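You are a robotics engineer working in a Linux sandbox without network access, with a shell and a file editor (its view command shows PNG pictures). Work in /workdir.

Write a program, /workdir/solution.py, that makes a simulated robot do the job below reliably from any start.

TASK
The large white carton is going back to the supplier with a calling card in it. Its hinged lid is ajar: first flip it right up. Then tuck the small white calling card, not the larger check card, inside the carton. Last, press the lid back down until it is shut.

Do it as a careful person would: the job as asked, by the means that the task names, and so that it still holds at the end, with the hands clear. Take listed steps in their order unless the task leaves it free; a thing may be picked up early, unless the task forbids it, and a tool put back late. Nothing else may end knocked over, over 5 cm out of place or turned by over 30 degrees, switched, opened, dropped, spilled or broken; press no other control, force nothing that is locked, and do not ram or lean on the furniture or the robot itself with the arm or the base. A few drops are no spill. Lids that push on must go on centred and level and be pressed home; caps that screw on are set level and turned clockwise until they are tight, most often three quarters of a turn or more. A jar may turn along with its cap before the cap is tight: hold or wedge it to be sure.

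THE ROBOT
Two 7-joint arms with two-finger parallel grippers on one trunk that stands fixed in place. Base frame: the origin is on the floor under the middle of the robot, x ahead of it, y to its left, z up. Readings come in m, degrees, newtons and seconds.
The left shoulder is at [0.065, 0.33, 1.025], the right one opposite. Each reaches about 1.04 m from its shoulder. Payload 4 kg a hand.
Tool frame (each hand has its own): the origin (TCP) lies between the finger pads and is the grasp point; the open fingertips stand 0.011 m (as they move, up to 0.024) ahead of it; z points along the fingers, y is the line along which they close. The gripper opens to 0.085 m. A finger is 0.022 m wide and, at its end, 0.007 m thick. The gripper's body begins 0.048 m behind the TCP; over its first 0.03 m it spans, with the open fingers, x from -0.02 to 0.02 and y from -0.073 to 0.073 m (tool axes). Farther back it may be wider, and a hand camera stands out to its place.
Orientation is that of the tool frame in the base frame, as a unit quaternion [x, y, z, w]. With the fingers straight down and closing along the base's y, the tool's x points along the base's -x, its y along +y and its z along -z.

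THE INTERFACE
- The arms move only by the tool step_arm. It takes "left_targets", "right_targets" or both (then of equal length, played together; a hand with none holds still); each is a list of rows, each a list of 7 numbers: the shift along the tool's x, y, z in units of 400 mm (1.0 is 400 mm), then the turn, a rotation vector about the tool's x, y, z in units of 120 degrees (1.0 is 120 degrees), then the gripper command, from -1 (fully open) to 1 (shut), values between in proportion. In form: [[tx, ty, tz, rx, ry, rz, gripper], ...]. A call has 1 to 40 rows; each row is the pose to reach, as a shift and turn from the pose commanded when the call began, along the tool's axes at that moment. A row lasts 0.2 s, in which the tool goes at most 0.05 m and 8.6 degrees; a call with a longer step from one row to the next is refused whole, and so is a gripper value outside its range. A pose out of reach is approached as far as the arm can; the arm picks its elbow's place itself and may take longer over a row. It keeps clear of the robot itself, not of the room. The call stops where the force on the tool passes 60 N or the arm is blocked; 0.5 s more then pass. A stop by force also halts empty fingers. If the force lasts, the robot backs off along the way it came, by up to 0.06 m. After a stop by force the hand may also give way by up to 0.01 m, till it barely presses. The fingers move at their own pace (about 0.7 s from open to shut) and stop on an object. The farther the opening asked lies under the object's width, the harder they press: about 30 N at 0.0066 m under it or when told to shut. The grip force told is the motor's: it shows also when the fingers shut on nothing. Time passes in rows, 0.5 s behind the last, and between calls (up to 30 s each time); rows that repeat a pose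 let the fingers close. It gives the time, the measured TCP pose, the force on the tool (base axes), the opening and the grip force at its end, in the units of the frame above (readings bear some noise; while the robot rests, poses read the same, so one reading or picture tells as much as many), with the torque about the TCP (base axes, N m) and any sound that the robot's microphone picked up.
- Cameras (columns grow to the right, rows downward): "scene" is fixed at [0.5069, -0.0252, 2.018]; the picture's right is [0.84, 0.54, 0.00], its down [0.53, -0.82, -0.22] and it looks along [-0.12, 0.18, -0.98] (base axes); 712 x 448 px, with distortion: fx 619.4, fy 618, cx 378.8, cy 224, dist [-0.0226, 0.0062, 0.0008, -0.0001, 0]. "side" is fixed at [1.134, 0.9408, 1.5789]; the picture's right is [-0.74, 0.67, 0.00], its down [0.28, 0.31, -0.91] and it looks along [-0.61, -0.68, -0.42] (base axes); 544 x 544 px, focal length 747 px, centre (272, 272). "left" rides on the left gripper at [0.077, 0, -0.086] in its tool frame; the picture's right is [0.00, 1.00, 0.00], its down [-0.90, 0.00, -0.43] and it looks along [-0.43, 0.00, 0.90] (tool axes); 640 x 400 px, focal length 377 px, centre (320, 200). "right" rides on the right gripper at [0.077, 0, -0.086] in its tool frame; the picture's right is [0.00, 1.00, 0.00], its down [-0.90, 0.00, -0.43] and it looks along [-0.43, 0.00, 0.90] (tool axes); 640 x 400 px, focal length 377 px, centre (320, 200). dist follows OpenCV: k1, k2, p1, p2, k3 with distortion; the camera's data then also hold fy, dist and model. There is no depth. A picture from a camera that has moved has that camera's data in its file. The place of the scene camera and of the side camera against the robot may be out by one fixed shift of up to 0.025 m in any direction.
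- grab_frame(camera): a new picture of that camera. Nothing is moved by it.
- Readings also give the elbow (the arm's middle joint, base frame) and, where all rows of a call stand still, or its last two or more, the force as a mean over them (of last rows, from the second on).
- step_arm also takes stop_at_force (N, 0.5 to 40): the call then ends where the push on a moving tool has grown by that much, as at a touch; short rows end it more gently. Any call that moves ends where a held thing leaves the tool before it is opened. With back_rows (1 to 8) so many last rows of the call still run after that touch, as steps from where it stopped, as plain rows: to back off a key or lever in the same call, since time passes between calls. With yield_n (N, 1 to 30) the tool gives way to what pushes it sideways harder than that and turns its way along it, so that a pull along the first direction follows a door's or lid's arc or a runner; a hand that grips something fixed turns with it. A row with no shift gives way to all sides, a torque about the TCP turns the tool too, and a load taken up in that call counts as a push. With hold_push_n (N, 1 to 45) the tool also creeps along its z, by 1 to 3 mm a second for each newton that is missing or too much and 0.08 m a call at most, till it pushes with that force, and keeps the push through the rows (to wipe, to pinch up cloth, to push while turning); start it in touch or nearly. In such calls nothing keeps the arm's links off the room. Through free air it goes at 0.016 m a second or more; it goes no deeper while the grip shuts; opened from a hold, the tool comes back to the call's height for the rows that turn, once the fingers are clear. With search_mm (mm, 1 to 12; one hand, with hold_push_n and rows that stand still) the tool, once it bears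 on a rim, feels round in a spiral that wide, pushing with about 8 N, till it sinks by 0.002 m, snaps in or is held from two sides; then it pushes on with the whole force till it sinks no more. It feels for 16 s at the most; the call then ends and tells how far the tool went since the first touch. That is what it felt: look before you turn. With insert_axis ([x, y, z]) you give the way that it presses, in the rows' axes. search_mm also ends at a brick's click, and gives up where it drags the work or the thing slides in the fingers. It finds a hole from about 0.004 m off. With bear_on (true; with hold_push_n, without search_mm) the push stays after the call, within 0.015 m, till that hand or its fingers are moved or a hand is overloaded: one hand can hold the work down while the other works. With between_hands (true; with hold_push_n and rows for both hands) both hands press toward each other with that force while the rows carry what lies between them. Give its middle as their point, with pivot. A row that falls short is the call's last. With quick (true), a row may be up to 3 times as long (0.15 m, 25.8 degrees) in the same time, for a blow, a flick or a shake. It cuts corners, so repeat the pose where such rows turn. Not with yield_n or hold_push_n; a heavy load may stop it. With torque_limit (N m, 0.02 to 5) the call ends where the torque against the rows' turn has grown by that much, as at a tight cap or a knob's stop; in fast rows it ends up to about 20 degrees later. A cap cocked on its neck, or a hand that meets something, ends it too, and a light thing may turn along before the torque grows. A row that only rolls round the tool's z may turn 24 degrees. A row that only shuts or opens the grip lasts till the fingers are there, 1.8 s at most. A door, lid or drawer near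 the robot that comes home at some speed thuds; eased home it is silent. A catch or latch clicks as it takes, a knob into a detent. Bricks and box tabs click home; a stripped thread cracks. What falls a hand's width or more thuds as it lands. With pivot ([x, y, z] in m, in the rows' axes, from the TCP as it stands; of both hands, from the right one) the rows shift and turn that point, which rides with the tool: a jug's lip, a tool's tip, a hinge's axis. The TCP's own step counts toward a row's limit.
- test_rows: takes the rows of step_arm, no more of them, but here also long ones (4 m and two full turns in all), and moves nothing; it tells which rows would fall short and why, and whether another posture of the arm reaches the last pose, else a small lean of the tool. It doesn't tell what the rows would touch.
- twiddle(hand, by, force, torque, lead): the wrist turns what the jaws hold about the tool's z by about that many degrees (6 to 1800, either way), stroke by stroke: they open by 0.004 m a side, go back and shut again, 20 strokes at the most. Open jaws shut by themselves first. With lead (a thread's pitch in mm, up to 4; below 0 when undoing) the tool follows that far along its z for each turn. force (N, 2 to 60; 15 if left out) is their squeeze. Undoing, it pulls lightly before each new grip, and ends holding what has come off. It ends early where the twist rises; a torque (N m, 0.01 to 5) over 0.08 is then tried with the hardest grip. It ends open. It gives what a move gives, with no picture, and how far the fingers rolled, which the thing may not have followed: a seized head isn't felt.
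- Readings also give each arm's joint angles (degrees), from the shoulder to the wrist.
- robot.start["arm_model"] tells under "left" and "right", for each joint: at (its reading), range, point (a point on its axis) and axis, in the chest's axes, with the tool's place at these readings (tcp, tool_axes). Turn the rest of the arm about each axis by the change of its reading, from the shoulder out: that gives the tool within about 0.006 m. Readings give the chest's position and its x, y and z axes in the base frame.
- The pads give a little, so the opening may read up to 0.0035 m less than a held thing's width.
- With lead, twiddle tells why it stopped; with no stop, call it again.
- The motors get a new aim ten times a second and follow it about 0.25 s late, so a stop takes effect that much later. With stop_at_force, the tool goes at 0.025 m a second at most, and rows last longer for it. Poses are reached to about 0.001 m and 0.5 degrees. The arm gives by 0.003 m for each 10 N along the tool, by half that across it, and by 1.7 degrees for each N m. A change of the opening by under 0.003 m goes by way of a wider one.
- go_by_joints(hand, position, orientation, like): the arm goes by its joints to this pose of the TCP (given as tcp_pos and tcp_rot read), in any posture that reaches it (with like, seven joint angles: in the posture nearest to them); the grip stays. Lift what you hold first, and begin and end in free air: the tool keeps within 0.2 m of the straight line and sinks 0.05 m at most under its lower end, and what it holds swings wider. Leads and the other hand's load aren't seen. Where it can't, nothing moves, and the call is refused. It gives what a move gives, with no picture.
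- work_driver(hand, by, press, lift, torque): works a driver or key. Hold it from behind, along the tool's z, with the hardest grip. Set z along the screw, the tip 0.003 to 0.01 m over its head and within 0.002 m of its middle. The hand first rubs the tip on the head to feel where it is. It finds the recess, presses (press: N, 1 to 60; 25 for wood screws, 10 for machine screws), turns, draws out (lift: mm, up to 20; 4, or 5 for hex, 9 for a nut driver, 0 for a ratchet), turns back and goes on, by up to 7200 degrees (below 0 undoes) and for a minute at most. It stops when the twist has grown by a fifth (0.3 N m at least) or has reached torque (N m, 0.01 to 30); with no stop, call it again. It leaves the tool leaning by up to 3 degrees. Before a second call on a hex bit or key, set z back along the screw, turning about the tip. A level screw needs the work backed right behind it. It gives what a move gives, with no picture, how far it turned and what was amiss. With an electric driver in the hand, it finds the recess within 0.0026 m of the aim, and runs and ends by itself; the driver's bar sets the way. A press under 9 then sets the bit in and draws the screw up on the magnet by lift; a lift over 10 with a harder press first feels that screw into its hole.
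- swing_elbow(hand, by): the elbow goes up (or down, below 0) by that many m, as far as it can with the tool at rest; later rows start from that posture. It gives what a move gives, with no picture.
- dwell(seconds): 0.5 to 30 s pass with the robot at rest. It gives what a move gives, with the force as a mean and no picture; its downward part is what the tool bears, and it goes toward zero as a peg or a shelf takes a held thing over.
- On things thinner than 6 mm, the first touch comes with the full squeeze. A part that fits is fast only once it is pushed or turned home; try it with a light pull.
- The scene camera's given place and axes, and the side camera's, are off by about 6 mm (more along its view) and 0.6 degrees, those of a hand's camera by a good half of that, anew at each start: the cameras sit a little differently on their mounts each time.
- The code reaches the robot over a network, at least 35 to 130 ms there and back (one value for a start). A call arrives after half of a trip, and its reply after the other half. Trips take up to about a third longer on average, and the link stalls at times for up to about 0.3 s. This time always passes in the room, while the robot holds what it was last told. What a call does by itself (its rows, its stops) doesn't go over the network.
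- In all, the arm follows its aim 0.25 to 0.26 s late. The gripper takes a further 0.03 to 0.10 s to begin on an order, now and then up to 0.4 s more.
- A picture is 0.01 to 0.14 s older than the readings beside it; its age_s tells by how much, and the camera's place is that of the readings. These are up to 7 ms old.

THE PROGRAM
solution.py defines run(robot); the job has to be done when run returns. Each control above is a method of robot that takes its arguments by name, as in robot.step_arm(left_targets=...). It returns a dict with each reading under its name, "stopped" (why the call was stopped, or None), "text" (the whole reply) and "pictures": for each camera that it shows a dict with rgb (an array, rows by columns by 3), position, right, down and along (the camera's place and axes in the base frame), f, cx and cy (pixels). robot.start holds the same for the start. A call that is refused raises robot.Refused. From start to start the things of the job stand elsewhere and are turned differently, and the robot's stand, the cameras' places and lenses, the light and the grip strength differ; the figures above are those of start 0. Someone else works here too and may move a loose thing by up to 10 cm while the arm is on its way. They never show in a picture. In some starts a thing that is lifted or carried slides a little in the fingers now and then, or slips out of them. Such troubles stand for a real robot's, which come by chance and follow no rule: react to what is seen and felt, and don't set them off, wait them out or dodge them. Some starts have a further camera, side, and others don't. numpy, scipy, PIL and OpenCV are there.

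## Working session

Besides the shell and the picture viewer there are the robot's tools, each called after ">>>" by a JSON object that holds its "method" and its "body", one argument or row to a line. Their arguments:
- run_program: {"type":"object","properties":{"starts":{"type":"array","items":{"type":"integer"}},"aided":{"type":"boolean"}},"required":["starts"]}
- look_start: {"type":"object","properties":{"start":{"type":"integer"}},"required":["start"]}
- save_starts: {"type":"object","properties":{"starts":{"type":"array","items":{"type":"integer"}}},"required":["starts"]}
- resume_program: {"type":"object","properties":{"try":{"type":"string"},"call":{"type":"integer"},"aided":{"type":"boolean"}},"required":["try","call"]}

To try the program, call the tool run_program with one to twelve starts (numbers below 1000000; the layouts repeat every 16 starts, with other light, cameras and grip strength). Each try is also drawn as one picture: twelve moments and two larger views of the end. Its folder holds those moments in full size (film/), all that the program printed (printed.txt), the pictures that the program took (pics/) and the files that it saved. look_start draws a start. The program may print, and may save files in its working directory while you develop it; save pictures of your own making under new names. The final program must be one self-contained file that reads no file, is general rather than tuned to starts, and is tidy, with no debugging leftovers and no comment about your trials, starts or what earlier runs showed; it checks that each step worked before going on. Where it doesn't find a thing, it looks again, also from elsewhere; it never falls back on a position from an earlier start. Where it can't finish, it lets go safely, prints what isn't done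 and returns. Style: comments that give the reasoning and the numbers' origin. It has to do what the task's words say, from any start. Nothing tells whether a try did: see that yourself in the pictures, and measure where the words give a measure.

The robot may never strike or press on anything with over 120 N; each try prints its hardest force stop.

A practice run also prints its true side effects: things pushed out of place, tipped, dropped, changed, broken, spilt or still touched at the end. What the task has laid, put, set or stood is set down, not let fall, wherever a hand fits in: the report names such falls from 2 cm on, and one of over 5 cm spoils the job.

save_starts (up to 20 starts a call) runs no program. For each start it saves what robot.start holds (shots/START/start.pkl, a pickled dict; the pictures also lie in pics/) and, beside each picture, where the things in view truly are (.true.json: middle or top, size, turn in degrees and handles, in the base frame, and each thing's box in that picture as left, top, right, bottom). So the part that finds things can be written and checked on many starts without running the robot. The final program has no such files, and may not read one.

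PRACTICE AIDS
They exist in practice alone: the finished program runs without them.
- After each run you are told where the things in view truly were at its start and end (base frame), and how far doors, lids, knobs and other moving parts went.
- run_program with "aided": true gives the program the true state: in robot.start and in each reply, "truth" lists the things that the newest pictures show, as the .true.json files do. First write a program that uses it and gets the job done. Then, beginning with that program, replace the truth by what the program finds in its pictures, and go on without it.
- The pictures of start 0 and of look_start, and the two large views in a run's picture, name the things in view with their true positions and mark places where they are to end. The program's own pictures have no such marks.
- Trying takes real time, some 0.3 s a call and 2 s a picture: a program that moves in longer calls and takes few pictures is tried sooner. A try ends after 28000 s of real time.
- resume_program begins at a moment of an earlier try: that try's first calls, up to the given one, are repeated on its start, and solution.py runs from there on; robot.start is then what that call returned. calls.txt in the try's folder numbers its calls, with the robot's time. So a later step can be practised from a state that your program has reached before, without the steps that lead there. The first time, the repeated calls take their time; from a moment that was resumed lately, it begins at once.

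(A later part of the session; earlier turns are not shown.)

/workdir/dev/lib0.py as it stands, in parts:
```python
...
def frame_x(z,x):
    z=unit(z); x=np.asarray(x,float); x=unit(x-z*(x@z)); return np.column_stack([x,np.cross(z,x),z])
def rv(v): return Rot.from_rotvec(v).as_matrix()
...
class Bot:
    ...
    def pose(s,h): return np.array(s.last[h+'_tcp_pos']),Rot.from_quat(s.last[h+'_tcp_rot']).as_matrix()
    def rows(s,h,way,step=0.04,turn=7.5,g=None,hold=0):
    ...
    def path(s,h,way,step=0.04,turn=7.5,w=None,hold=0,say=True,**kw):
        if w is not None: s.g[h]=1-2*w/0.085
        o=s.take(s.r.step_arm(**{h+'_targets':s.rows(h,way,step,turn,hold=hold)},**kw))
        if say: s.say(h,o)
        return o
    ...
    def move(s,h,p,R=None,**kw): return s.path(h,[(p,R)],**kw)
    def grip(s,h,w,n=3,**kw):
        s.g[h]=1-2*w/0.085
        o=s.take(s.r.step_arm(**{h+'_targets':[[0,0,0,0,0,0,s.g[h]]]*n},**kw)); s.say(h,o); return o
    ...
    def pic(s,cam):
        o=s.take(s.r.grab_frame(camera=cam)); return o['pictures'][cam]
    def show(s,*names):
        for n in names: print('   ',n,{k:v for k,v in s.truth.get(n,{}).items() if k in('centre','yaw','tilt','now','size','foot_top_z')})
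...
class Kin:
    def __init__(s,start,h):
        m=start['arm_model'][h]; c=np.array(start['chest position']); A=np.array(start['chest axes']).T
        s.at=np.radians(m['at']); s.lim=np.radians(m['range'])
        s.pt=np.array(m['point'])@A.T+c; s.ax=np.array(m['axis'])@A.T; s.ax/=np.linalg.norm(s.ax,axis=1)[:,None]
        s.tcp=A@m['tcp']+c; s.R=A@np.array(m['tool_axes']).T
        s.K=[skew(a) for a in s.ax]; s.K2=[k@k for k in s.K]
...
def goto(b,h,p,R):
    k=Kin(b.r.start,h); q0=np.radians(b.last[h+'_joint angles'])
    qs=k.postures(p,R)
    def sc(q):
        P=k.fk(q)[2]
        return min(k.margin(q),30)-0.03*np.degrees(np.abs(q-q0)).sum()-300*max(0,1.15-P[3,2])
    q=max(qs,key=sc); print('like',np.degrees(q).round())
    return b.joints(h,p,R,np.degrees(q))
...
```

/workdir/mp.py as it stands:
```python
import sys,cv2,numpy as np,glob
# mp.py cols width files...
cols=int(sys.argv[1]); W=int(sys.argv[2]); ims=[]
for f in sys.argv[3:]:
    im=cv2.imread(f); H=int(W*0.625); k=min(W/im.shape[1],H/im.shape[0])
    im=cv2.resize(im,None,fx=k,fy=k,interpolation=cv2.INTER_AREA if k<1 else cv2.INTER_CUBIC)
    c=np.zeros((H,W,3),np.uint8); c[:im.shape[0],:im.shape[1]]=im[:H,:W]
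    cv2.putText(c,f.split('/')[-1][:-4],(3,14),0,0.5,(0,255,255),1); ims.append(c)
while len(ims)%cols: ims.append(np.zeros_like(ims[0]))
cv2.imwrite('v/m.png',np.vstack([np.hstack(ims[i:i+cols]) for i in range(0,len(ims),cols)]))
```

View /workdir/v/m.png

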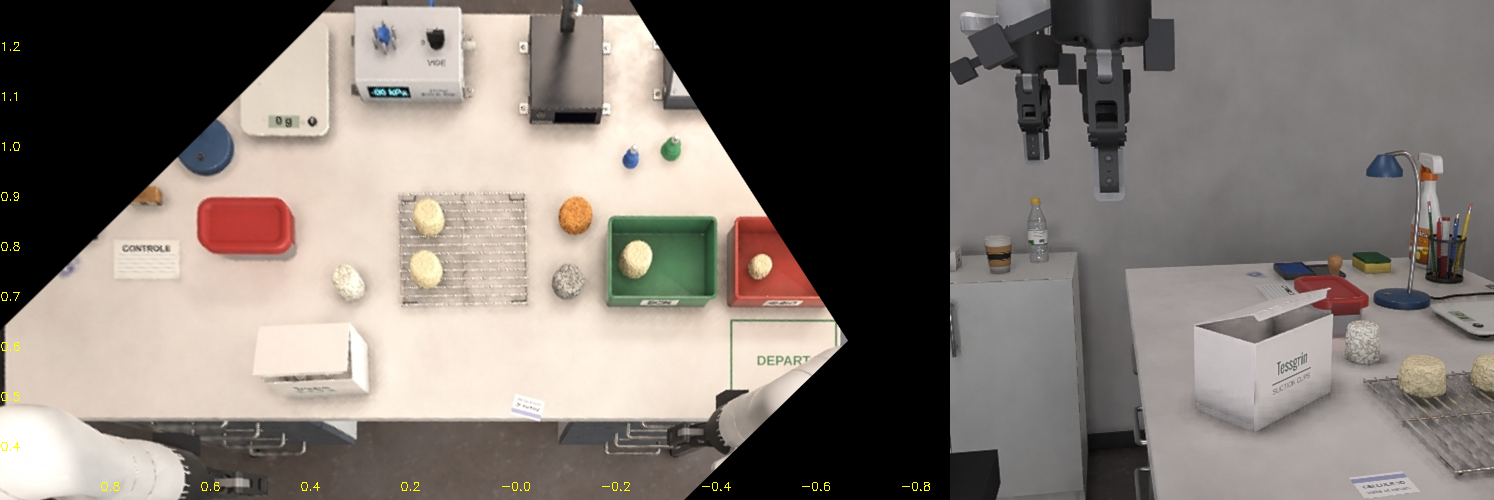

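```bash
cd /workdir; cat > dev/a_head.py <<'E'
"""Put the calling card into the white carton: lid up, card in, lid shut.

* The lid is turned by the shut fingertips, put under its edge from one short end of the
  carton and led round the hinge. The hinge holds the lid at any angle by friction.
* The card lies flat and is too thin for the fingertips to catch, so it is slid until it
  overhangs the table's front edge and is pinched there by a level hand.
* The card is stood on the carton's floor between two of the suction cups and let go.
* The lid is led back round the hinge and pressed home.

Loose things may be moved at any time, so each touch is aimed from a picture taken just
before it, and each step is checked by a picture taken after it.
"""
import math

import cv2
import numpy as np
from scipy.optimize import least_squares
from scipy.spatial.transform import Rotation

HANDS = ("left", "right")
UP = np.array([0.0, 0.0, 1.0])

# The workplace and the things, as measured (m).
TABLE_Z = 0.930
CLEAR_STRIP = 0.22       # the table is bare this far in from its front edge
CLUTTER_HEIGHT = 0.08    # trays, rack and dummy cheeses behind the strip
TALL_FROM = 0.42         # lamp and instruments stand farther in than this
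CARTON_L, CARTON_W, CARTON_H = 0.160, 0.100, 0.111
CARTON_FLOOR = 0.004
HINGE_Y, HINGE_Z = 0.049, 0.112   # in the carton's axes; the hinge runs along its x
LID_DEPTH = 0.099
CUP_PITCH = 0.045        # three suction cups stand in a row along the carton's x
CARD_L, CARD_W = 0.060, 0.040

# The hand, from the robot's description (m, tool axes).
TIP = 0.024              # shut fingertips ahead of the TCP
OPEN = 0.085
CAMERA_AT = np.array([0.077, 0.0, -0.086])
CAMERA_AXES = np.array([[0.0, 1.0, 0.0], [-0.902, 0.0, -0.431], [-0.431, 0.0, 0.902]]).T


class GiveUp(Exception):
    """A step cannot be done."""


# --------------------------------------------------------------------------- geometry

def unit(v):
    v = np.asarray(v, float)
    return v / np.linalg.norm(v)


def heading(angle):
    return np.array([math.cos(angle), math.sin(angle), 0.0])


def wrap(angle):
    return (angle + math.pi) % (2 * math.pi) - math.pi


def turn(rotvec):
    return Rotation.from_rotvec(rotvec).as_matrix()


def tool_axes(z, x):
    """Orientation with the fingers along z and the camera's side toward x."""
    z = unit(z)
    x = unit(x - z * (np.asarray(x) @ z))
    return np.column_stack([x, np.cross(z, x), z])


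def view_pose(eye, target, top):
    """Tool pose that puts the camera at eye, aimed at target, the picture's top toward top."""
    along = unit(target - eye)
    right = unit(np.cross(along, top))
    axes = np.column_stack([right, np.cross(along, right), along]) @ CAMERA_AXES.T
    axes = Rotation.from_matrix(axes).as_matrix()
    return eye - axes @ CAMERA_AT, axes


def subdivide(poses, step, degrees):
    """The poses after the first, with more put between so that no step is longer than given."""
    out = []
    for (p0, r0), (p1, r1) in zip(poses, poses[1:]):
        w = Rotation.from_matrix(r0.T @ r1).as_rotvec()
        n = max(1, math.ceil(np.linalg.norm(p1 - p0) / step),
                math.ceil(math.degrees(np.linalg.norm(w)) / degrees))
        out += [(p0 + (p1 - p0) * i / n, r0 @ turn(w * i / n)) for i in range(1, n + 1)]
    return out

E
cat > dev/b_kin.py <<'E'

# --------------------------------------------------------------------------- reach

def spin(axis, angle):
    """Rotation matrices about the base's y (axis 1) or z (axis 2) for an array of angles."""
    i, j = (2, 0) if axis == 1 else (0, 1)
    m = np.zeros(np.shape(angle) + (3, 3))
    m[..., axis, axis] = 1
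    m[..., i, i] = m[..., j, j] = np.cos(angle)
    m[..., j, i] = np.sin(angle)
    m[..., i, j] = -np.sin(angle)
    return m


class Arm:
    """Tells in which posture, and how comfortably, an arm can follow a path of poses.

    The arm is a ball joint, a hinge and a ball joint (its offsets, 0.012 m at most, are
    left out), so every pose has closed-form postures for each swivel of the elbow.
    Comfort is the least of the joints' distances from their limits in degrees and the
    links' clearances in units of 2 mm.
    """

    SWIVELS = np.radians(np.arange(-180, 180, 7.5))
    # Balls that cover the hand behind the fingers: x, y, z in tool axes, and the radius.
    HAND = np.array([[0, 0, -0.11, 0.042], [0.08, 0, -0.105, 0.03], [-0.04, 0, -0.115, 0.025],
                     [0, 0, -0.17, 0.046], [0.06, 0, -0.19, 0.04], [0, 0, -0.24, 0.046]])
    # The mast between the shoulders and the camera head on it.
    MAST = np.array([[-0.07, 0, z, 0.03] for z in np.arange(0.76, 1.45, 0.04)]
                    + [[-0.06, y, 1.47, 0.06] for y in (-0.05, 0.05)])
    LINK_RADIUS = 0.052

    def __init__(self, start, hand):
        model = start["arm_model"][hand]
        chest, chest_axes = np.array(start["chest position"]), np.array(start["chest axes"]).T
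        points = np.array(model["point"]) @ chest_axes.T + chest
        axes = np.array(model["axis"]) @ chest_axes.T
        tcp = chest_axes @ model["tcp"] + chest
        self.limits = np.array(model["range"])
        self.shoulder = np.array([*points[0, :2], points[1, 2]])
        self.lengths = [np.linalg.norm(b - a) for a, b in
                        ((self.shoulder, points[3]), (points[3], points[5]), (points[5], tcp))]
        # With all readings at zero the arm points straight up, its axes along z and y in turn.
        back, self.signs = np.eye(3), np.zeros(7)
        for i, reading in enumerate(np.radians(model["at"])):
            self.signs[i] = np.sign((back @ axes[i])[2 - i % 2])
            back = back @ turn(-reading * unit(axes[i]))
        self.tool_at_zero = back @ chest_axes @ np.array(model["tool_axes"]).T
        self.column = np.array([[*self.shoulder[:2], z, 0.05] for z in np.arange(0.78, 1.05, 0.06)])

    def forward(self, joints):
        """TCP, tool axes and the covering balls (upper arm first) for readings in degrees."""
        angles = np.radians(joints) * self.signs
        axes, links = np.eye(3), []
        for i in range(7):
            axes = axes @ spin(2 - i % 2, angles[..., i])
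            if i % 2:
                links.append(axes[..., 2] * self.lengths[i // 2])
        elbow = self.shoulder + links[0]
        wrist = elbow + links[1]
        tcp, axes = wrist + links[2], axes @ self.tool_at_zero
        centres = [self.shoulder + links[0] * k for k in (0.3, 0.55, 0.8, 1.0)]
        centres += [elbow + links[1] * k for k in (0.33, 0.67, 1.0)]
        centres += [tcp + axes @ ball[:3] for ball in self.HAND]
        centres = np.stack(centres, -2)
        radii = np.r_[[self.LINK_RADIUS] * 7, self.HAND[:, 3]]
        radii = np.broadcast_to(radii[:, None], centres.shape[:-1] + (1,))
        return tcp, axes, np.concatenate([centres, radii], -1)

    def postures(self, poses):
        """Readings [pose, swivel, branch, joint] that reach the poses, and whether they do."""
        upper, fore, hand = self.lengths
        axes = np.array([r for _, r in poses])
        span = np.array([p for p, _ in poses]) - hand * axes[:, :, 2] - self.shoulder
        far = np.linalg.norm(span, axis=1, keepdims=True)
        line = span / far
        foot = (upper ** 2 - fore ** 2 + far ** 2) / (2 * far)
        height = np.sqrt(np.maximum(upper ** 2 - foot ** 2, 0))
        across = np.cross(line, UP)
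        across /= np.linalg.norm(across, axis=1, keepdims=True) + 1e-9
        ring = (np.cos(self.SWIVELS)[:, None] * np.cross(across, line)[:, None]
                + np.sin(self.SWIVELS)[:, None] * across[:, None])
        elbow = (foot * line)[:, None] + height[:, None] * ring

        def aim(v, sign):
            return (np.arctan2(sign * v[..., 1], sign * v[..., 0]),
                    sign * np.arctan2(np.hypot(v[..., 0], v[..., 1]), v[..., 2]))

        branches = []
        for shoulder_side in (1, -1):
            a1, a2 = aim(elbow, shoulder_side)
            frame = spin(2, a1) @ spin(1, a2)
            a3, a4 = aim(np.einsum("...ji,...j->...i", frame, span[:, None] - elbow), 1)
            frame = frame @ spin(2, a3) @ spin(1, a4)
            rest = np.swapaxes(frame, -1, -2) @ (axes @ self.tool_at_zero.T)[:, None]
            for wrist_side in (1, -1):
                a5, a6 = aim(rest[..., 2], wrist_side)
                a7 = np.arctan2(wrist_side * rest[..., 2, 1], -wrist_side * rest[..., 2, 0])
                branches.append(np.stack([a1, a2, a3, a4, a5, a6, a7], -1))
        return np.degrees(np.stack(branches, 2)) * self.signs, height[:, 0] > 0.06

    def comfort(self, joints, room):
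        balls = self.forward(joints)[2]
        margin = np.minimum(joints - self.limits[:, 0], self.limits[:, 1] - joints)
        # A nearly straight elbow loses reach fast; a bent one is no worse for being near its stop.
        margin[..., 3] = np.minimum(joints[..., 3] - 15, 1.5 * (self.limits[3, 1] - joints[..., 3]))

        def gap(mine, others):
            d = np.linalg.norm(mine[..., None, :3] - others[:, :3], axis=-1)
            return (d - mine[..., None, 3] - others[:, 3]).min((-1, -2))

        clear = np.minimum(gap(balls, np.vstack([self.MAST, room.balls])),
                           gap(balls[..., 6:, :], self.column))
        inward, over = balls[..., 0] - room.edge, balls[..., 2] - TABLE_Z
        for front, height in ((0, 0), (CLEAR_STRIP, CLUTTER_HEIGHT), (TALL_FROM, 0.3)):
            d = np.hypot(np.maximum(front - inward, 0), np.maximum(over - height, 0))
            clear = np.minimum(clear, (d - balls[..., 3]).min(-1))
        # The elbow stays above the table's level even where it is beside the table.
        clear = np.minimum(clear, over[..., 3] - 0.08)
        return np.minimum(margin.min(-1), clear / 0.002)

    def follow(self, poses, room):
        """For each first posture, the best least comfort along the path; best first."""
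        poses = poses[:1] + subdivide(poses, 0.06, 15)
        joints, reached = self.postures(poses)
        if not reached.all():
            return []
        comfort = self.comfort(joints, room)
        best = comfort[-1]
        for i in range(len(poses) - 2, -1, -1):
            onward = np.full(best.shape, -99.0)
            for drift in (-1, 0, 1):
                jump = np.abs(np.roll(joints[i + 1], drift, 0) - joints[i]).max(-1)
                # The robot swivels the elbow only when it has to, so staying put is preferred.
                onward = np.maximum(onward, np.where(
                    jump < 35, np.roll(best, drift, 0) - 1.5 * abs(drift), -99))
            best = np.minimum(comfort[i], onward)
        order = np.argsort(-best, axis=None)
        return [(best.flat[k], joints[0].reshape(-1, 7)[k]) for k in order if best.flat[k] > 0]


class Room:
    """What an arm has to keep off: the table from its edge on, and some balls."""

    def __init__(self, edge, balls):
        self.edge, self.balls = edge, np.vstack(balls)

E
cat > t.py <<'E'
exec(open('dev/a_head.py').read()+open('dev/b_kin.py').read())
import pickle,time
np.set_printoptions(precision=3,suppress=True,linewidth=170)
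st=pickle.load(open('shots/0/start.pkl','rb'))
A={h:Arm(st,h) for h in HANDS}
for h in HANDS:
    t,R,B=A[h].forward(np.array(st[h+'_joint angles'])); print(t,st[h+'_tcp_pos'],R.round(2).tolist(),A[h].lengths,A[h].signs)
    q,ok=A[h].postures([(t,R)]); q=q.reshape(-1,7); i=np.abs(q-st[h+'_joint angles']).sum(1).argmin(); print(q[i],st[h+'_joint angles'])
def room(h,edge): return Room(edge,[A['left' if h=='right' else 'right'].column])
t0=time.time()
print('pinch')
for edge in (0.4,0.5):
  for h in HANDS:
    for th in (0,30):
     for phi in (-20,0,20):
      row=[]
      for y in np.arange(-0.6,0.21,0.1):
        z=heading(np.radians(phi))*np.cos(np.radians(th))-UP*np.sin(np.radians(th)); best=0
        for s in(1,-1):
            R=tool_axes(z,s*np.cross(UP,z)); p=np.array([edge-0.004,y,0.93])-z*TIP
            Rv=tool_axes(-UP,R[:,0])
            f=A[h].follow([(p-z*0.03,R),(p,R),(p+[0.04,0,0.06],R),(p+[0.12,0,0.14],Rv)],room(h,edge))
            if f: best=max(best,f[0][0])
        row.append(int(best))
      print(edge,h,th,phi,row)
print(time.time()-t0)
E
python3 t.py
```

```text
[0.314 0.341 1.247] [0.3192, 0.3308, 1.2498] [[-1.0, -0.0, 0.0], [-0.0, 1.0, 0.0], [-0.0, 0.0, -1.0]] [np.float64(0.42084160915955066), np.float64(0.31443676629809053), np.float64(0.30950006462034857)] [-1.  1.  1.  1.  1.  1.  1.]
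[ 88.112 -18.235  57.15   74.396  16.92  114.766 154.861] [85.9, -17.2, 57.1, 74.4, 15.9, 114.3, 156.6]
[ 0.369 -0.348  1.124] [0.3739, -0.3354, 1.129] [[-1.0, -0.0, -0.0], [-0.0, 1.0, 0.0], [0.0, 0.0, -1.0]] [np.float64(0.4209171058533972), np.float64(0.31438024747111576), np.float64(0.3095001292406837)] [ 1.  1. -1.  1. -1.  1. -1.]
[103.711 -26.939  70.621  92.898  25.454  96.03  147.683] [104.3, -27.7, 70.1, 92.9, 26.1, 96.5, 146.7]
pinch
0.4 left 0 -20 [0, 0, 0, 0, 0, 12, 0, 0, 0]
0.4 left 0 0 [0, 0, 0, 0, 0, 15, 10, 0, 0]
0.4 left 0 20 [0, 0, 0, 0, 0, 3, 21, 22, 3]
0.4 left 30 -20 [0, 0, 0, 0, 0, 12, 0, 0, 0]
0.4 left 30 0 [0, 0, 0, 0, 0, 12, 24, 0, 0]
0.4 left 30 20 [0, 0, 0, 0, 0, 9, 23, 27, 1]
0.4 right 0 -20 [0, 0, 0, 0, 3, 22, 21, 3, 0]
0.4 right 0 0 [8, 0, 0, 0, 0, 0, 10, 15, 0]
0.4 right 0 20 [26, 13, 0, 0, 0, 0, 0, 12, 0]
0.4 right 30 -20 [0, 0, 0, 0, 1, 27, 23, 9, 0]
0.4 right 30 0 [10, 0, 0, 0, 0, 0, 24, 12, 0]
0.4 right 30 20 [27, 11, 0, 0, 0, 0, 0, 12, 0]
0.5 left 0 -20 [0, 0, 0, 0, 0, 0, 0, 0, 0]
0.5 left 0 0 [0, 0, 0, 0, 0, 0, 0, 4, 0]
0.5 left 0 20 [0, 0, 0, 0, 0, 0, 4, 20, 12]
0.5 left 30 -20 [0, 0, 0, 0, 0, 0, 0, 0, 0]
0.5 left 30 0 [0, 0, 0, 0, 0, 0, 0, 8, 0]
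0.5 left 30 20 [0, 0, 0, 0, 0, 0, 0, 18, 12]
0.5 right 0 -20 [0, 0, 0, 0, 12, 20, 4, 0, 0]
0.5 right 0 0 [14, 0, 0, 0, 0, 4, 0, 0, 0]
0.5 right 0 20 [17, 21, 0, 0, 0, 0, 0, 0, 0]
0.5 right 30 -20 [0, 0, 0, 0, 12, 18, 0, 0, 0]
0.5 right 30 0 [15, 0, 0, 0, 0, 8, 0, 0, 0]
0.5 right 30 20 [14, 21, 0, 0, 0, 0, 0, 0, 0]
7.260614633560181
```

```bash
cd /workdir; cat > dev/e3.py <<'E'
def run(robot):
    b=Bot(robot); h='right'; edge=0.398
    A={k:Arm(robot.start,k) for k in HANDS}
    def room(h):
        o='left' if h=='right' else 'right'
        return Room(edge,[A[o].column,A[o].forward(np.array(b.last[o+'_joint angles']))[2]])
    for i in range(2):
        c=b.truth['calling card']; p=np.array(c['centre']); yaw=np.radians(c['yaw'])
        ax=np.array([np.cos(yaw),np.sin(yaw),0])
        if ax[0]<0: ax=-ax
        R=frame_x(-UP,ax)
        p=p+ax*0.012
        if i==0: goto(b,h,p+[0,0,0.12],R)
        b.move(h,p+[0,0,0.045],R,w=0.016); b.pic(h)
    b.move(h,p+[0,0,0.030],R)
    b.move(h,p+[0,0,0.0],R,stop_at_force=2,step=0.002)
    b.grip(h,0.016,n=4,hold_push_n=5)
    b.pic(h);b.show('calling card')
    z=b.pose(h)[0][2]
    R1=frame_x(-UP,[1,0,0])
    b.move(h,[0.50,-0.10,z],R1,step=0.008,turn=4,hold_push_n=5)
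    b.pic(h);b.show('calling card')
    b.move(h,[edge+0.02,-0.10,z],R1,step=0.008,turn=4,hold_push_n=5)
    b.pic(h);b.show('calling card')
    b.move(h,b.pose(h)[0]+[0,0,0.01],step=0.005)
    b.move(h,b.pose(h)[0]+[0,0,0.08],w=0.085)
    b.pic(h);b.show('calling card')
    b.move(h,[0.5,-0.45,1.15])
    h='left'
    c=b.truth['calling card']; p=np.array(c['centre'])
    t=np.array([edge-0.024,p[1],0.9302]); best=[]
    for s in (1,-1):
        R=frame([1,0,0],[0,0,s]); 
        f=A[h].follow([(t+[-0.03,0,0.08],R),(t+[-0.03,0,0],R),(t,R),(t+[0.08,0,0.08],R)],room(h))
        if f: best.append((*f[0],R))
    sc,q,R=max(best,key=lambda a:a[0]); print(sc,q)
    b.grip(h,0.02)
    b.joints(h,t+[-0.03,0,0.08],R,q)
    o=robot.test_rows(left_targets=b.rows(h,[(t+[-0.03,0,0],R),(t,R),(t+[0.08,0,0.08],R)],1,100)); print({k:v for k,v in o.items()})
    o=robot.test_rows(left_targets=b.rows(h,[(t+[-0.03,0,0],R),(t+[0,-0.5,0],R)],1,100)); print(o['text'])
    b.move(h,t+[-0.03,0,0.0],R)
    b.move(h,t+[-0.008,0,0],R,step=0.01); b.pic(h)
    b.move(h,t+[0.01,0,0],R,step=0.002,stop_at_force=2)
    b.move(h,b.pose(h)[0]+[-0.002,0,0],R)
    b.pic(h);b.pic('side');b.show('calling card')
    b.grip(h,0.0)
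    b.pic(h);b.show('calling card')
    b.move(h,b.pose(h)[0]+[0,0,0.02],R,step=0.005)
    b.pic(h);b.pic('side');b.show('calling card')
    b.path(h,[(t+[0.08,0,0.08],R),([0.5,-0.05,1.08],frame_x([0.5,-0.2,-1],R[:,0]))],step=0.02,turn=5)
    b.pic(h);b.pic('side');b.show('calling card');print(b.last['left_joint angles'])
E
cat dev/a_head.py dev/b_kin.py dev/lib0.py dev/e3.py > solution.py
```

```text
(no output)
```

>>> {"method": "run_program", "body": {
  "starts": [7],
  "aided": true
}}

```text
start 7: the program ran to its end; ended at 52 s after 36 calls; force stops 0; side effects: none; picture: runs/008_start7/film.png
truly, at the start (base frame, m): large white carton lid middle [0.515, 0.134, 1.059], turned to 19.1 degrees (shut 0.0, open 150.0); calling card middle [0.596, -0.194, 0.93], turned -112.0 degrees; large white carton middle [0.516, 0.135, 0.985], turned 135.0 degrees
truly, at the end (base frame, m): large white carton lid middle [0.515, 0.134, 1.059], turned to 19.1 degrees (shut 0.0, open 150.0); calling card middle [0.5, -0.153, 0.93], turned -154.0 degrees; large white carton middle [0.516, 0.135, 0.985], turned 135.0 degrees; ash grey dummy cheese middle [0.72, -0.106, 0.947], turned -90.0 degrees; undersized dummy cheese middle [0.75, -0.481, 0.947], turned -90.0 degrees; reject tray middle [0.75, -0.521, 0.955], turned -90.0 degrees; round dummy cheese middle [0.735, 0.169, 0.963], turned -90.0 degrees; round dummy cheese middle [0.76, -0.236, 0.954], turned -90.0 degrees; wire rack middle [0.785, 0.099, 0.936], turned -89.0 degrees; pass tray middle [0.75, -0.281, 0.955], turned -90.0 degrees; flat orange dummy cheese middle [0.85, -0.121, 0.944], turned -90.0 degrees; round dummy cheese middle [0.835, 0.164, 0.962], turned -60.0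 degrees; tall white dummy cheese middle [0.71, 0.319, 0.959], turned -90.0 degrees
truly, parts that move: large white carton lid turns from 0 (shut) to 150 (open) degrees: 19.1 at the start, 19.1 to 19.1 on the way, 19.1 at the end; top right drawer slides from 0 (shut) to 380 (open) mm: 0 at the start, 0 to 0 on the way, 0 at the end; second right drawer slides from 0 (shut) to 380 (open) mm: 0 at the start, 0 to 0 on the way, 0 at the end
 0, 'foot_top_z': [0.934, 0.96]}, {'name': 'reject tray', 'centre': [0.75, -0.521, 0.955], 'size': [0.2, 0.15, 0.05], 'yaw': -90.0, 'tilt': 0, 'foot_top_z': [0.93, 0.98]}, {'name': 'large white carton', 'centre': [0.516, 0.135, 0.985], 'size': [0.16, 0.1, 0.111], 'yaw': 135.0, 'tilt': 0, 'foot_top_z': [0.93, 1.041]}, {'name': 'top right drawer', 'centre': [0.579, -0.395, 0.798], 'handles': [[0.405, -0.395, 0.806]], 'moves': 'slides', 'axis': [-1.0, 0.0, 0.0], 'now': 0.0, 'shut_open': [0.0, 0.38]}, {'name': 'pass tray', 'centre': [0.75, -0.281, 0.955], 'size': [0.2, 0.15, 0.05], 'yaw': -90.0, 'tilt': 0, 'foot_top_z': [0.93, 0.98]}, {'name': 'ash grey dummy cheese', 'centre': [0.72, -0.106, 0.947], 'size': [0.062, 0.062, 0.034], 'yaw': -90.0, 'tilt': 0, 'foot_top_z': [0.93, 0.964]}, {'name': 'round dummy cheese', 'centre': [0.76, -0.236, 0.954], 'size': [0.06, 0.06, 0.041], 'yaw': -90.0, 'tilt': 0, 'foot_top_z': [0.934, 0.975]}], 'pictures': {}}
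left hand would fall short: row 2 (row 2: the arm would meet the other arm; short by 0.429 m and 0.0 degrees; no clear posture reaches the last pose from here)
left t 40.3 p [0.345, -0.1524, 0.9308] F [1.2, -0.8, -0.4] T [-0.02, -0.03, -0.02] w 0.0199 0.1 stop  []
left t 41.5 p [0.364, -0.153, 0.9293] F [0.4, -0.1, 0.3] T [0.05, -0.02, 0.0] w 0.0199 0.1 stop  []
left t 43.8 p [0.3756, -0.1547, 0.9313] F [-1.4, -0.4, -0.1] T [0.02, 0.0, 0.01] w 0.0199 0.0 stop stopped in row 8 (left hand): the force on the tool changed by as much as was asked; the c []
left t 44.6 p [0.3734, -0.154, 0.9311] F [-0.8, -0.1, 0.0] T [0.01, -0.02, 0.03] w 0.0199 0.1 stop  []
    calling card {'centre': [0.5, -0.153, 0.93], 'size': [0.06, 0.04, 0.0], 'yaw': -154.0, 'tilt': 0, 'foot_top_z': [0.93, 0.93]}
left t 46.2 p [0.3735, -0.1541, 0.9312] F [0.3, -0.4, -0.4] T [-0.02, 0.02, -0.01] w 0.0001 25.1 stop  []
    calling card {'centre': [0.5, -0.153, 0.93], 'size': [0.06, 0.04, 0.0], 'yaw': -154.0, 'tilt': 0, 'foot_top_z': [0.93, 0.93]}
left t 47.9 p [0.3745, -0.1535, 0.9501] F [0.2, -0.3, 0.2] T [-0.02, -0.02, -0.03] w 0.0001 25.3 stop  []
    calling card {'centre': [0.5, -0.153, 0.93], 'size': [0.06, 0.04, 0.0], 'yaw': -154.0, 'tilt': 0, 'foot_top_z': [0.93, 0.93]}
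left t 52.2 p [0.4993, -0.0512, 1.0804] F [-0.4, 0.4, -0.3] T [0.02, -0.02, 0.02] w 0.0001 24.5 stop  []
    calling card {'centre': [0.5, -0.153, 0.93], 'size': [0.06, 0.04, 0.0], 'yaw': -154.0, 'tilt': 0, 'foot_top_z': [0.93, 0.93]}
[26.3, 22.2, -30.7, 82.7, 31.0, 56.0, 26.9]
```

```bash
cd /workdir; cut -c1-330 runs/008_start7/printed.txt | sed -n '8,34p' | sed "s/'size.*//";  python3 mp.py 4 480 $(ls runs/008_start7/pics/*.png | grep -v 000_ | tail -12)
```

```text
right t 12.8 p [0.5899, -0.2491, 0.9542] F [-1.4, -0.2, 3.8] T [0.01, 0.03, 0.01] w 0.0157 0.0 stop  []
    calling card {'centre': [0.585, -0.26, 0.93], 
right t 18.0 p [0.5003, -0.1002, 0.9541] F [1.6, -1.4, 4.5] T [0.03, -0.01, 0.06] w 0.0157 0.1 stop  []
    calling card {'centre': [0.5, -0.153, 0.93], 
right t 20.9 p [0.4186, -0.0997, 0.9542] F [4.2, 0.3, 5.7] T [0.01, -0.02, 0.05] w 0.0157 0.3 stop  []
    calling card {'centre': [0.5, -0.153, 0.93], 
right t 22.2 p [0.4172, -0.1007, 0.9621] F [-0.4, 0.1, 1.0] T [-0.02, 0.0, -0.02] w 0.0157 0.2 stop  []
right t 23.5 p [0.4166, -0.0999, 1.042] F [0.2, -0.2, 0.3] T [-0.02, 0.01, 0.02] w 0.085 0.1 stop  []
    calling card {'centre': [0.5, -0.153, 0.93], 
right t 26.2 p [0.5011, -0.453, 1.1493] F [0.3, 0.7, 0.4] T [0.02, 0.02, -0.01] w 0.085 0.1 stop  []
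19.092328100426997 [ 86.9369  52.1926  -9.505   99.0759  91.1951  97.9077 -60.9828]
left t 28.1 p [0.2971, 0.2306, 1.2498] F [0.7, -1.0, 0.1] T [0.0, 0.04, -0.03] w 0.0199 0.0 stop  []
left t 39.2 p [0.3441, -0.1534, 1.0099] F [0.2, -0.2, 0.4] T [-0.01, 0.01, -0.05] w 0.0199 0.0 stop  []
  q [87.9, 52.6, -7.8, 98.5, 90.7, 97.0, -60.8]
{'stopped': None, 'text': 'every row is in reach', 'every row is in reach': '', 'truth': [{'name': 'large white carton lid', 'centre': [0.515, 0.134, 1.059], 'handles': [[0.547, 0.166, 1.075]], 'moves': 'turns', 'axis': [0.71, -0.71, 0.0], 'pivot': [0.481, 0.1, 1.042], 'now': 19.1, 'shut_open': [0.0, 150.0]}, {'name': 'calling c
left hand would fall short: row 2 (row 2: the arm would meet the other arm; short by 0.429 m and 0.0 degrees; no clear posture reaches the last pose from here)
left t 40.3 p [0.345, -0.1524, 0.9308] F [1.2, -0.8, -0.4] T [-0.02, -0.03, -0.02] w 0.0199 0.1 stop  []
left t 41.5 p [0.364, -0.153, 0.9293] F [0.4, -0.1, 0.3] T [0.05, -0.02, 0.0] w 0.0199 0.1 stop  []
left t 43.8 p [0.3756, -0.1547, 0.9313] F [-1.4, -0.4, -0.1] T [0.02, 0.0, 0.01] w 0.0199 0.0 stop stopped in row 8 (left hand): the force on the tool changed by as much as was asked; the c []
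left t 44.6 p [0.3734, -0.154, 0.9311] F [-0.8, -0.1, 0.0] T [0.01, -0.02, 0.03] w 0.0199 0.1 stop  []
    calling card {'centre': [0.5, -0.153, 0.93], 
left t 46.2 p [0.3735, -0.1541, 0.9312] F [0.3, -0.4, -0.4] T [-0.02, 0.02, -0.01] w 0.0001 25.1 stop  []
    calling card {'centre': [0.5, -0.153, 0.93], 
left t 47.9 p [0.3745, -0.1535, 0.9501] F [0.2, -0.3, 0.2] T [-0.02, -0.02, -0.03] w 0.0001 25.3 stop  []
    calling card {'centre': [0.5, -0.153, 0.93], 
left t 52.2 p [0.4993, -0.0512, 1.0804] F [-0.4, 0.4, -0.3] T [0.02, -0.02, 0.02] w 0.0001 24.5 stop  []
    calling card {'centre': [0.5, -0.153, 0.93], 
```

View /workdir/v/m.png

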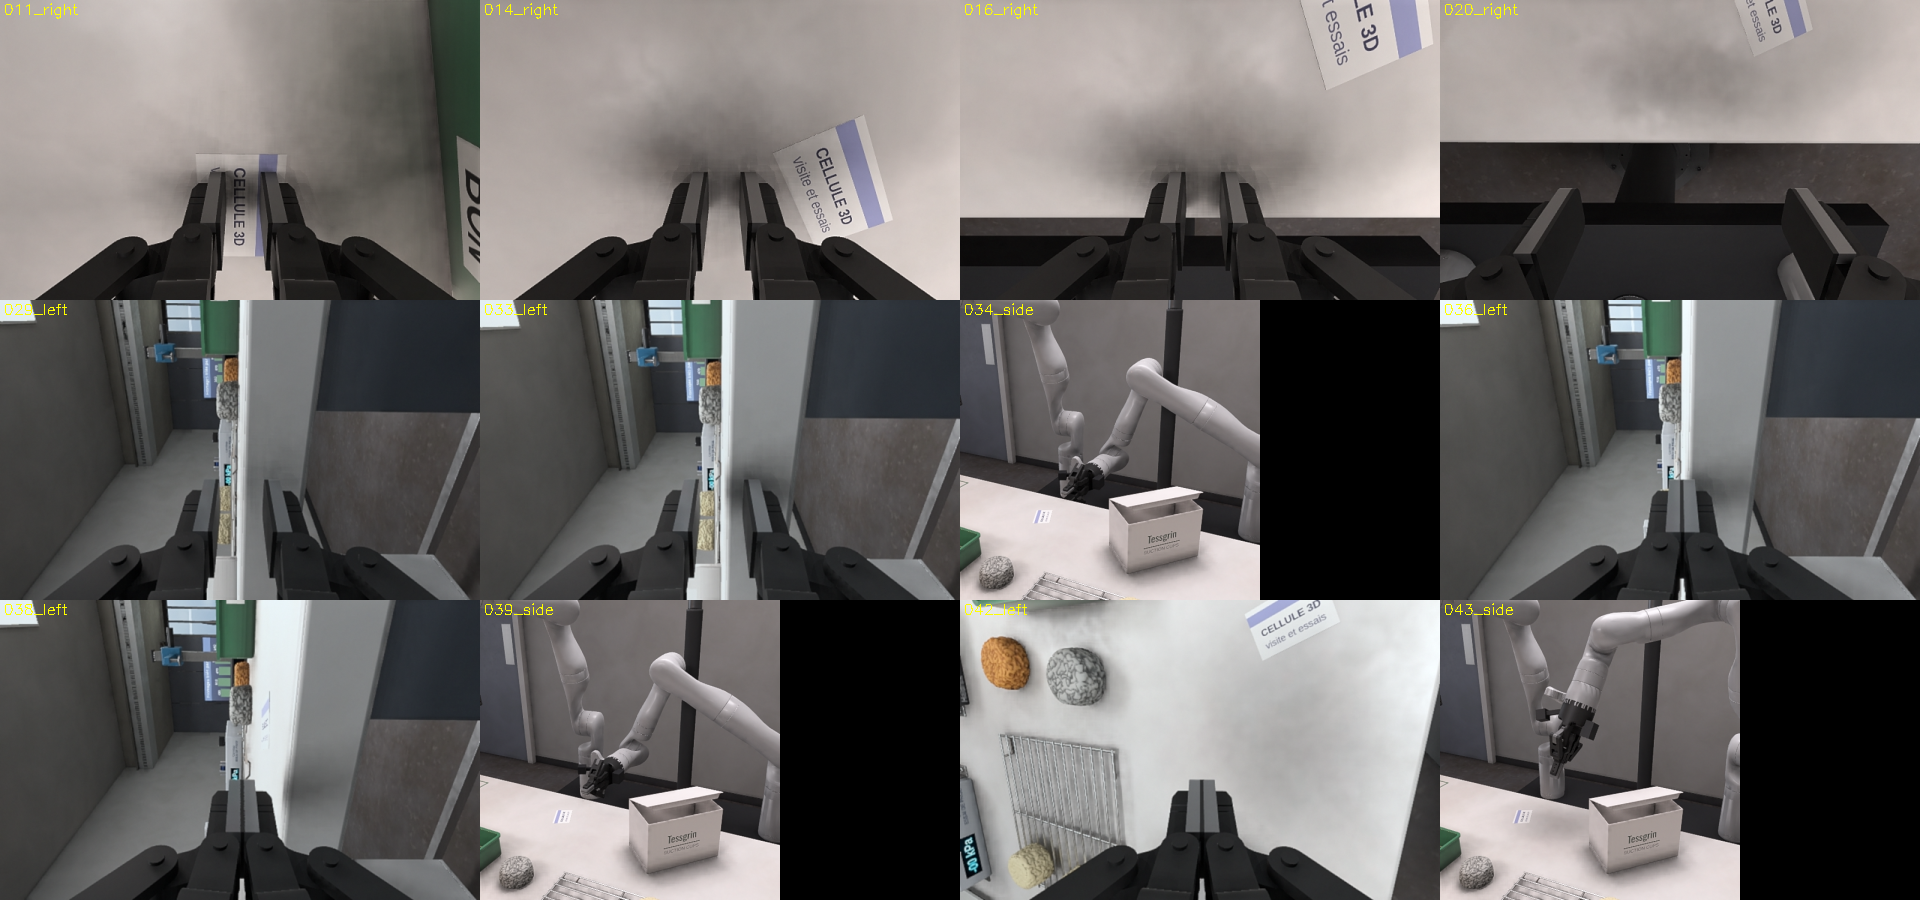

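```bash
cd /workdir; cat > dev/e4.py <<'E'
def run(robot):
    b=Bot(robot); h='right'; b.say=lambda *a:None
    def card():
        b.pic(h); c=b.truth['calling card']; return np.array(c['centre']),np.radians(c['yaw'])
    first=True; sgn=1
    for w,push,step,d,rot in [(0.016,5,0.008,[-.05,0,0],0),(0.016,5,0.002,[.05,0,0],0),(0.016,2,0.008,[-.05,0,0],0),(0.016,12,0.008,[.05,0,0],0),(0.0,5,0.008,[-.05,0,0],0),(0.0,2,0.004,[.05,0,0],0),(0.016,5,0.008,[0,0.05,0],0),(0.016,5,0.008,[0,0,0],-40),(0.016,2,0.004,[0,-0.05,0],40),(0.016,1,0.004,[-0.05,0,0],-40)]:
        for i in range(2):
            p,yaw=card() if not first else (np.array(b.truth['calling card']['centre']),np.radians(b.truth['calling card']['yaw']))
            ax=np.array([np.cos(yaw),np.sin(yaw),0])
            if ax[0]<0: ax=-ax
            R=frame_x(-UP,ax)
            if first: goto(b,h,p+[0,0,0.12],R)
            b.move(h,p+[0,0,0.032],R,w=w)
            if not first: break
            first=False
        b.move(h,p+[0,0,0.015],R,stop_at_force=2,step=0.002)
        b.grip(h,w,n=4,hold_push_n=push)
        p0,y0=card(); t0,R0=b.pose(h)
        o=b.move(h,t0+d,rv([0,0,np.radians(rot)])@R0,step=step,turn=4,hold_push_n=push)
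        p1,y1=card(); t1,R1=b.pose(h)
        print(w,push,step,'hand',(t1-t0)*1000,rot,'card',(p1-p0)*1000,np.degrees(y1-y0).round(),o[h+'_ft_force'],t1[2])
        b.move(h,t1+[0,0,0.008])
E
cat dev/a_head.py dev/b_kin.py dev/lib0.py dev/e4.py > solution.py
```

```text
(no output)
```

>>> {"method": "run_program", "body": {
  "starts": [7],
  "aided": true
}}

```text
start 7: the program ran to its end; ended at 87 s after 82 calls; force stops 0; side effects: none; picture: runs/009_start7/film.png
truly, at the start (base frame, m): large white carton lid middle [0.515, 0.134, 1.059], turned to 19.1 degrees (shut 0.0, open 150.0); calling card middle [0.596, -0.194, 0.93], turned -112.0 degrees; large white carton middle [0.516, 0.135, 0.985], turned 135.0 degrees
truly, at the end (base frame, m): large white carton lid middle [0.515, 0.134, 1.059], turned to 19.1 degrees (shut 0.0, open 150.0); calling card middle [0.584, -0.187, 0.93], turned -108.0 degrees; ash grey dummy cheese middle [0.72, -0.106, 0.947], turned -90.0 degrees; round dummy cheese middle [0.76, -0.236, 0.954], turned -90.0 degrees; pass tray middle [0.75, -0.281, 0.955], turned -90.0 degrees; top right drawer middle [0.579, -0.395, 0.798], slid to 0.0 (shut 0.0, open 0.38); large white carton middle [0.516, 0.135, 0.985], turned 135.0 degrees; undersized dummy cheese middle [0.75, -0.481, 0.947], turned -90.0 degrees; wire rack middle [0.785, 0.099, 0.936], turned -89.0 degrees; second right drawer middle [0.579, -0.395, 0.649], slid to 0.0 (shut 0.0, open 0.38); reject tray middle [0.75, -0.521, 0.955], turned -90.0 degrees; round dummy cheese middle [0.735, 0.169, 0.963], turned -90.0 degrees
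truly, parts that move: large white carton lid turns from 0 (shut) to 150 (open) degrees: 19.1 at the start, 19.1 to 19.1 on the way, 19.1 at the end; top right drawer slides from 0 (shut) to 380 (open) mm: 0 at the start, 0 to 0 on the way, 0 at the end; second right drawer slides from 0 (shut) to 380 (open) mm: 0 at the start, 0 to 0 on the way, 0 at the end
like [20. 35. 13. 58. -7. 88. 59.]
  q [19.9, 34.8, 12.5, 57.6, -7.3, 88.5, 58.6]
0.016 5 0.008 hand [-49.7  -0.2  -0.1] 0 card [-35.  -2.   0.] -2.0 [1.2, -0.2, 3.2] 0.9543
0.016 5 0.002 hand [50.  -0.2  0.2] 0 card [44.  0.  0.] -1.0 [-1.7, -0.4, 4.4] 0.9545
0.016 2 0.008 hand [-50.    0.7  -0.1] 0 card [-23.   1.   0.] 0.0 [1.0, -0.5, 1.6] 0.9545
0.016 12 0.008 hand [48.3  0.  -0.1] 0 card [38.  1.  0.] 1.0 [-4.6, -0.9, 11.1] 0.9541
0.0 5 0.008 hand [-49.1   0.   -0.1] 0 card [-44.   0.   0.] 2.0 [2.4, -0.4, 5.0] 0.9541
0.0 2 0.004 hand [49.3  0.1 -0.2] 0 card [29.  0.  0.] -1.0 [-0.8, 0.7, 2.8] 0.954
0.016 5 0.008 hand [ 0.2 49.7  0. ] 0 card [ 2. 39.  0.] 1.0 [-0.3, -1.9, 5.1] 0.9544
0.016 5 0.008 hand [ 0.2 -1.1 -0.2] -40 card [0. 2. 0.] -4.0 [-1.0, -1.2, 5.1] 0.9543
0.016 2 0.004 hand [  0.3 -49.8   0.1] 40 card [ -3. -30.   0.] 23.0 [-0.1, 1.1, 2.5] 0.9545
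0.016 1 0.004 hand [-50.5  -0.1   0.4] -40 card [-19.  -4.   0.] -16.0 [0.1, 0.6, 0.1] 0.9547
```

```bash
cd /workdir; python3 - <<'E'
import re
s=open('dev/e4.py').read()
s=re.sub(r"in \[\(0.016,5,0.008.*\]:", "in [(0,10,0.002,[-.06,0,0],0),(0,10,0.002,[.06,0,0],0),(0,10,0.004,[-.06,0,0],0),(0,10,0.004,[.06,0,0],0),(0,20,0.004,[-.06,0,0],-45),(0,20,0.004,[.06,0,0],45),(0.016,10,0.002,[-.06,0,0],-45),(0.016,20,0.004,[.06,0,0],45),(0,6,0.002,[-.06,0,0],-45),(0,6,0.001,[.035,0,0],45),(0.02,20,0.002,[0,0,0],-45),(0,10,0.002,[-0.02,0,0],45)]:", s)
s=s.replace("turn=4","turn=2.5")
open('dev/e4.py','w').write(s)
E
cat dev/a_head.py dev/b_kin.py dev/lib0.py dev/e4.py > solution.py
```

```text
(no output)
```

>>> {"method": "run_program", "body": {
  "starts": [7],
  "aided": true
}}

```text
start 7: the program ran to its end; ended at 130 s after 98 calls; force stops 0; side effects: calling card is still touched; picture: runs/010_start7/film.png
truly, at the start (base frame, m): large white carton lid middle [0.515, 0.134, 1.059], turned to 19.1 degrees (shut 0.0, open 150.0); calling card middle [0.596, -0.194, 0.93], turned -112.0 degrees; large white carton middle [0.516, 0.135, 0.985], turned 135.0 degrees
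truly, at the end (base frame, m): large white carton lid middle [0.515, 0.134, 1.059], turned to 19.1 degrees (shut 0.0, open 150.0); calling card middle [0.562, -0.191, 0.93], turned -100.0 degrees; ash grey dummy cheese middle [0.72, -0.106, 0.947], turned -90.0 degrees; round dummy cheese middle [0.76, -0.236, 0.954], turned -90.0 degrees; pass tray middle [0.75, -0.281, 0.955], turned -90.0 degrees; top right drawer middle [0.579, -0.395, 0.798], slid to 0.0 (shut 0.0, open 0.38); large white carton middle [0.516, 0.135, 0.985], turned 135.0 degrees; undersized dummy cheese middle [0.75, -0.481, 0.947], turned -90.0 degrees; second right drawer middle [0.579, -0.395, 0.649], slid to 0.0 (shut 0.0, open 0.38); wire rack middle [0.785, 0.099, 0.936], turned -89.0 degrees; reject tray middle [0.75, -0.521, 0.955], turned -90.0 degrees; round dummy cheese middle [0.735, 0.169, 0.963], turned -90.0 degrees
truly, parts that move: large white carton lid turns from 0 (shut) to 150 (open) degrees: 19.1 at the start, 19.1 to 19.1 on the way, 19.1 at the end; top right drawer slides from 0 (shut) to 380 (open) mm: 0 at the start, 0 to 0 on the way, 0 at the end; second right drawer slides from 0 (shut) to 380 (open) mm: 0 at the start, 0 to 0 on the way, 0 at the end
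like [20. 35. 13. 58. -7. 88. 59.]
  q [19.5, 34.4, 11.3, 58.2, -6.5, 87.7, 58.1]
0 10 0.002 hand [-56.7   0.9  -0.2] 0 card [-57.   1.   0.] 0.0 [3.8, -1.5, 10.0] 0.9538
0 10 0.002 hand [58.7  0.5  0.2] 0 card [58.  0.  0.] 0.0 [-4.1, -0.5, 10.8] 0.9541
0 10 0.004 hand [-57.   -0.3   0.5] 0 card [-55.   0.   0.] 0.0 [2.9, -0.5, 10.1] 0.9541
0 10 0.004 hand [59.6  0.2 -0.2] 0 card [57.  1.  0.] 0.0 [-3.7, -0.3, 10.5] 0.9538
0 20 0.004 hand [-51.6  -0.2   0.1] -45 card [-51.   1.   0.] -30.0 [10.0, -0.2, 19.8] 0.954
0 20 0.004 hand [57.8  1.   0.1] 45 card [56.  2.  0.] 39.0 [-8.5, -0.6, 21.8] 0.9539
0.016 10 0.002 hand [-57.1  -0.2   0. ] -45 card [-55.  -3.   0.] -39.0 [3.1, 0.8, 9.4] 0.9542
0.016 20 0.004 hand [56.   3.1  0.2] 45 card [54.  3.  0.] 40.0 [-8.5, -0.9, 21.0] 0.9542
0 6 0.002 hand [-58.    0.1  -0.1] -45 card [-56.   1.   0.] -38.0 [1.5, 0.7, 5.8] 0.954
0 6 0.001 hand [34.1  0.3 -0.2] 45 card [34.  0.  0.] 30.0 [-2.1, -0.1, 6.3] 0.9539
0.02 20 0.002 hand [ 4.6 -0.6 -0.2] -45 card [1. 0. 0.] -2.0 [4.1, -1.1, 18.7] 0.954
0 10 0.002 hand [-17.2   0.6   0.1] 45 card [-10.   0.   0.] 10.0 [2.5, 0.4, 9.7] 0.954
```

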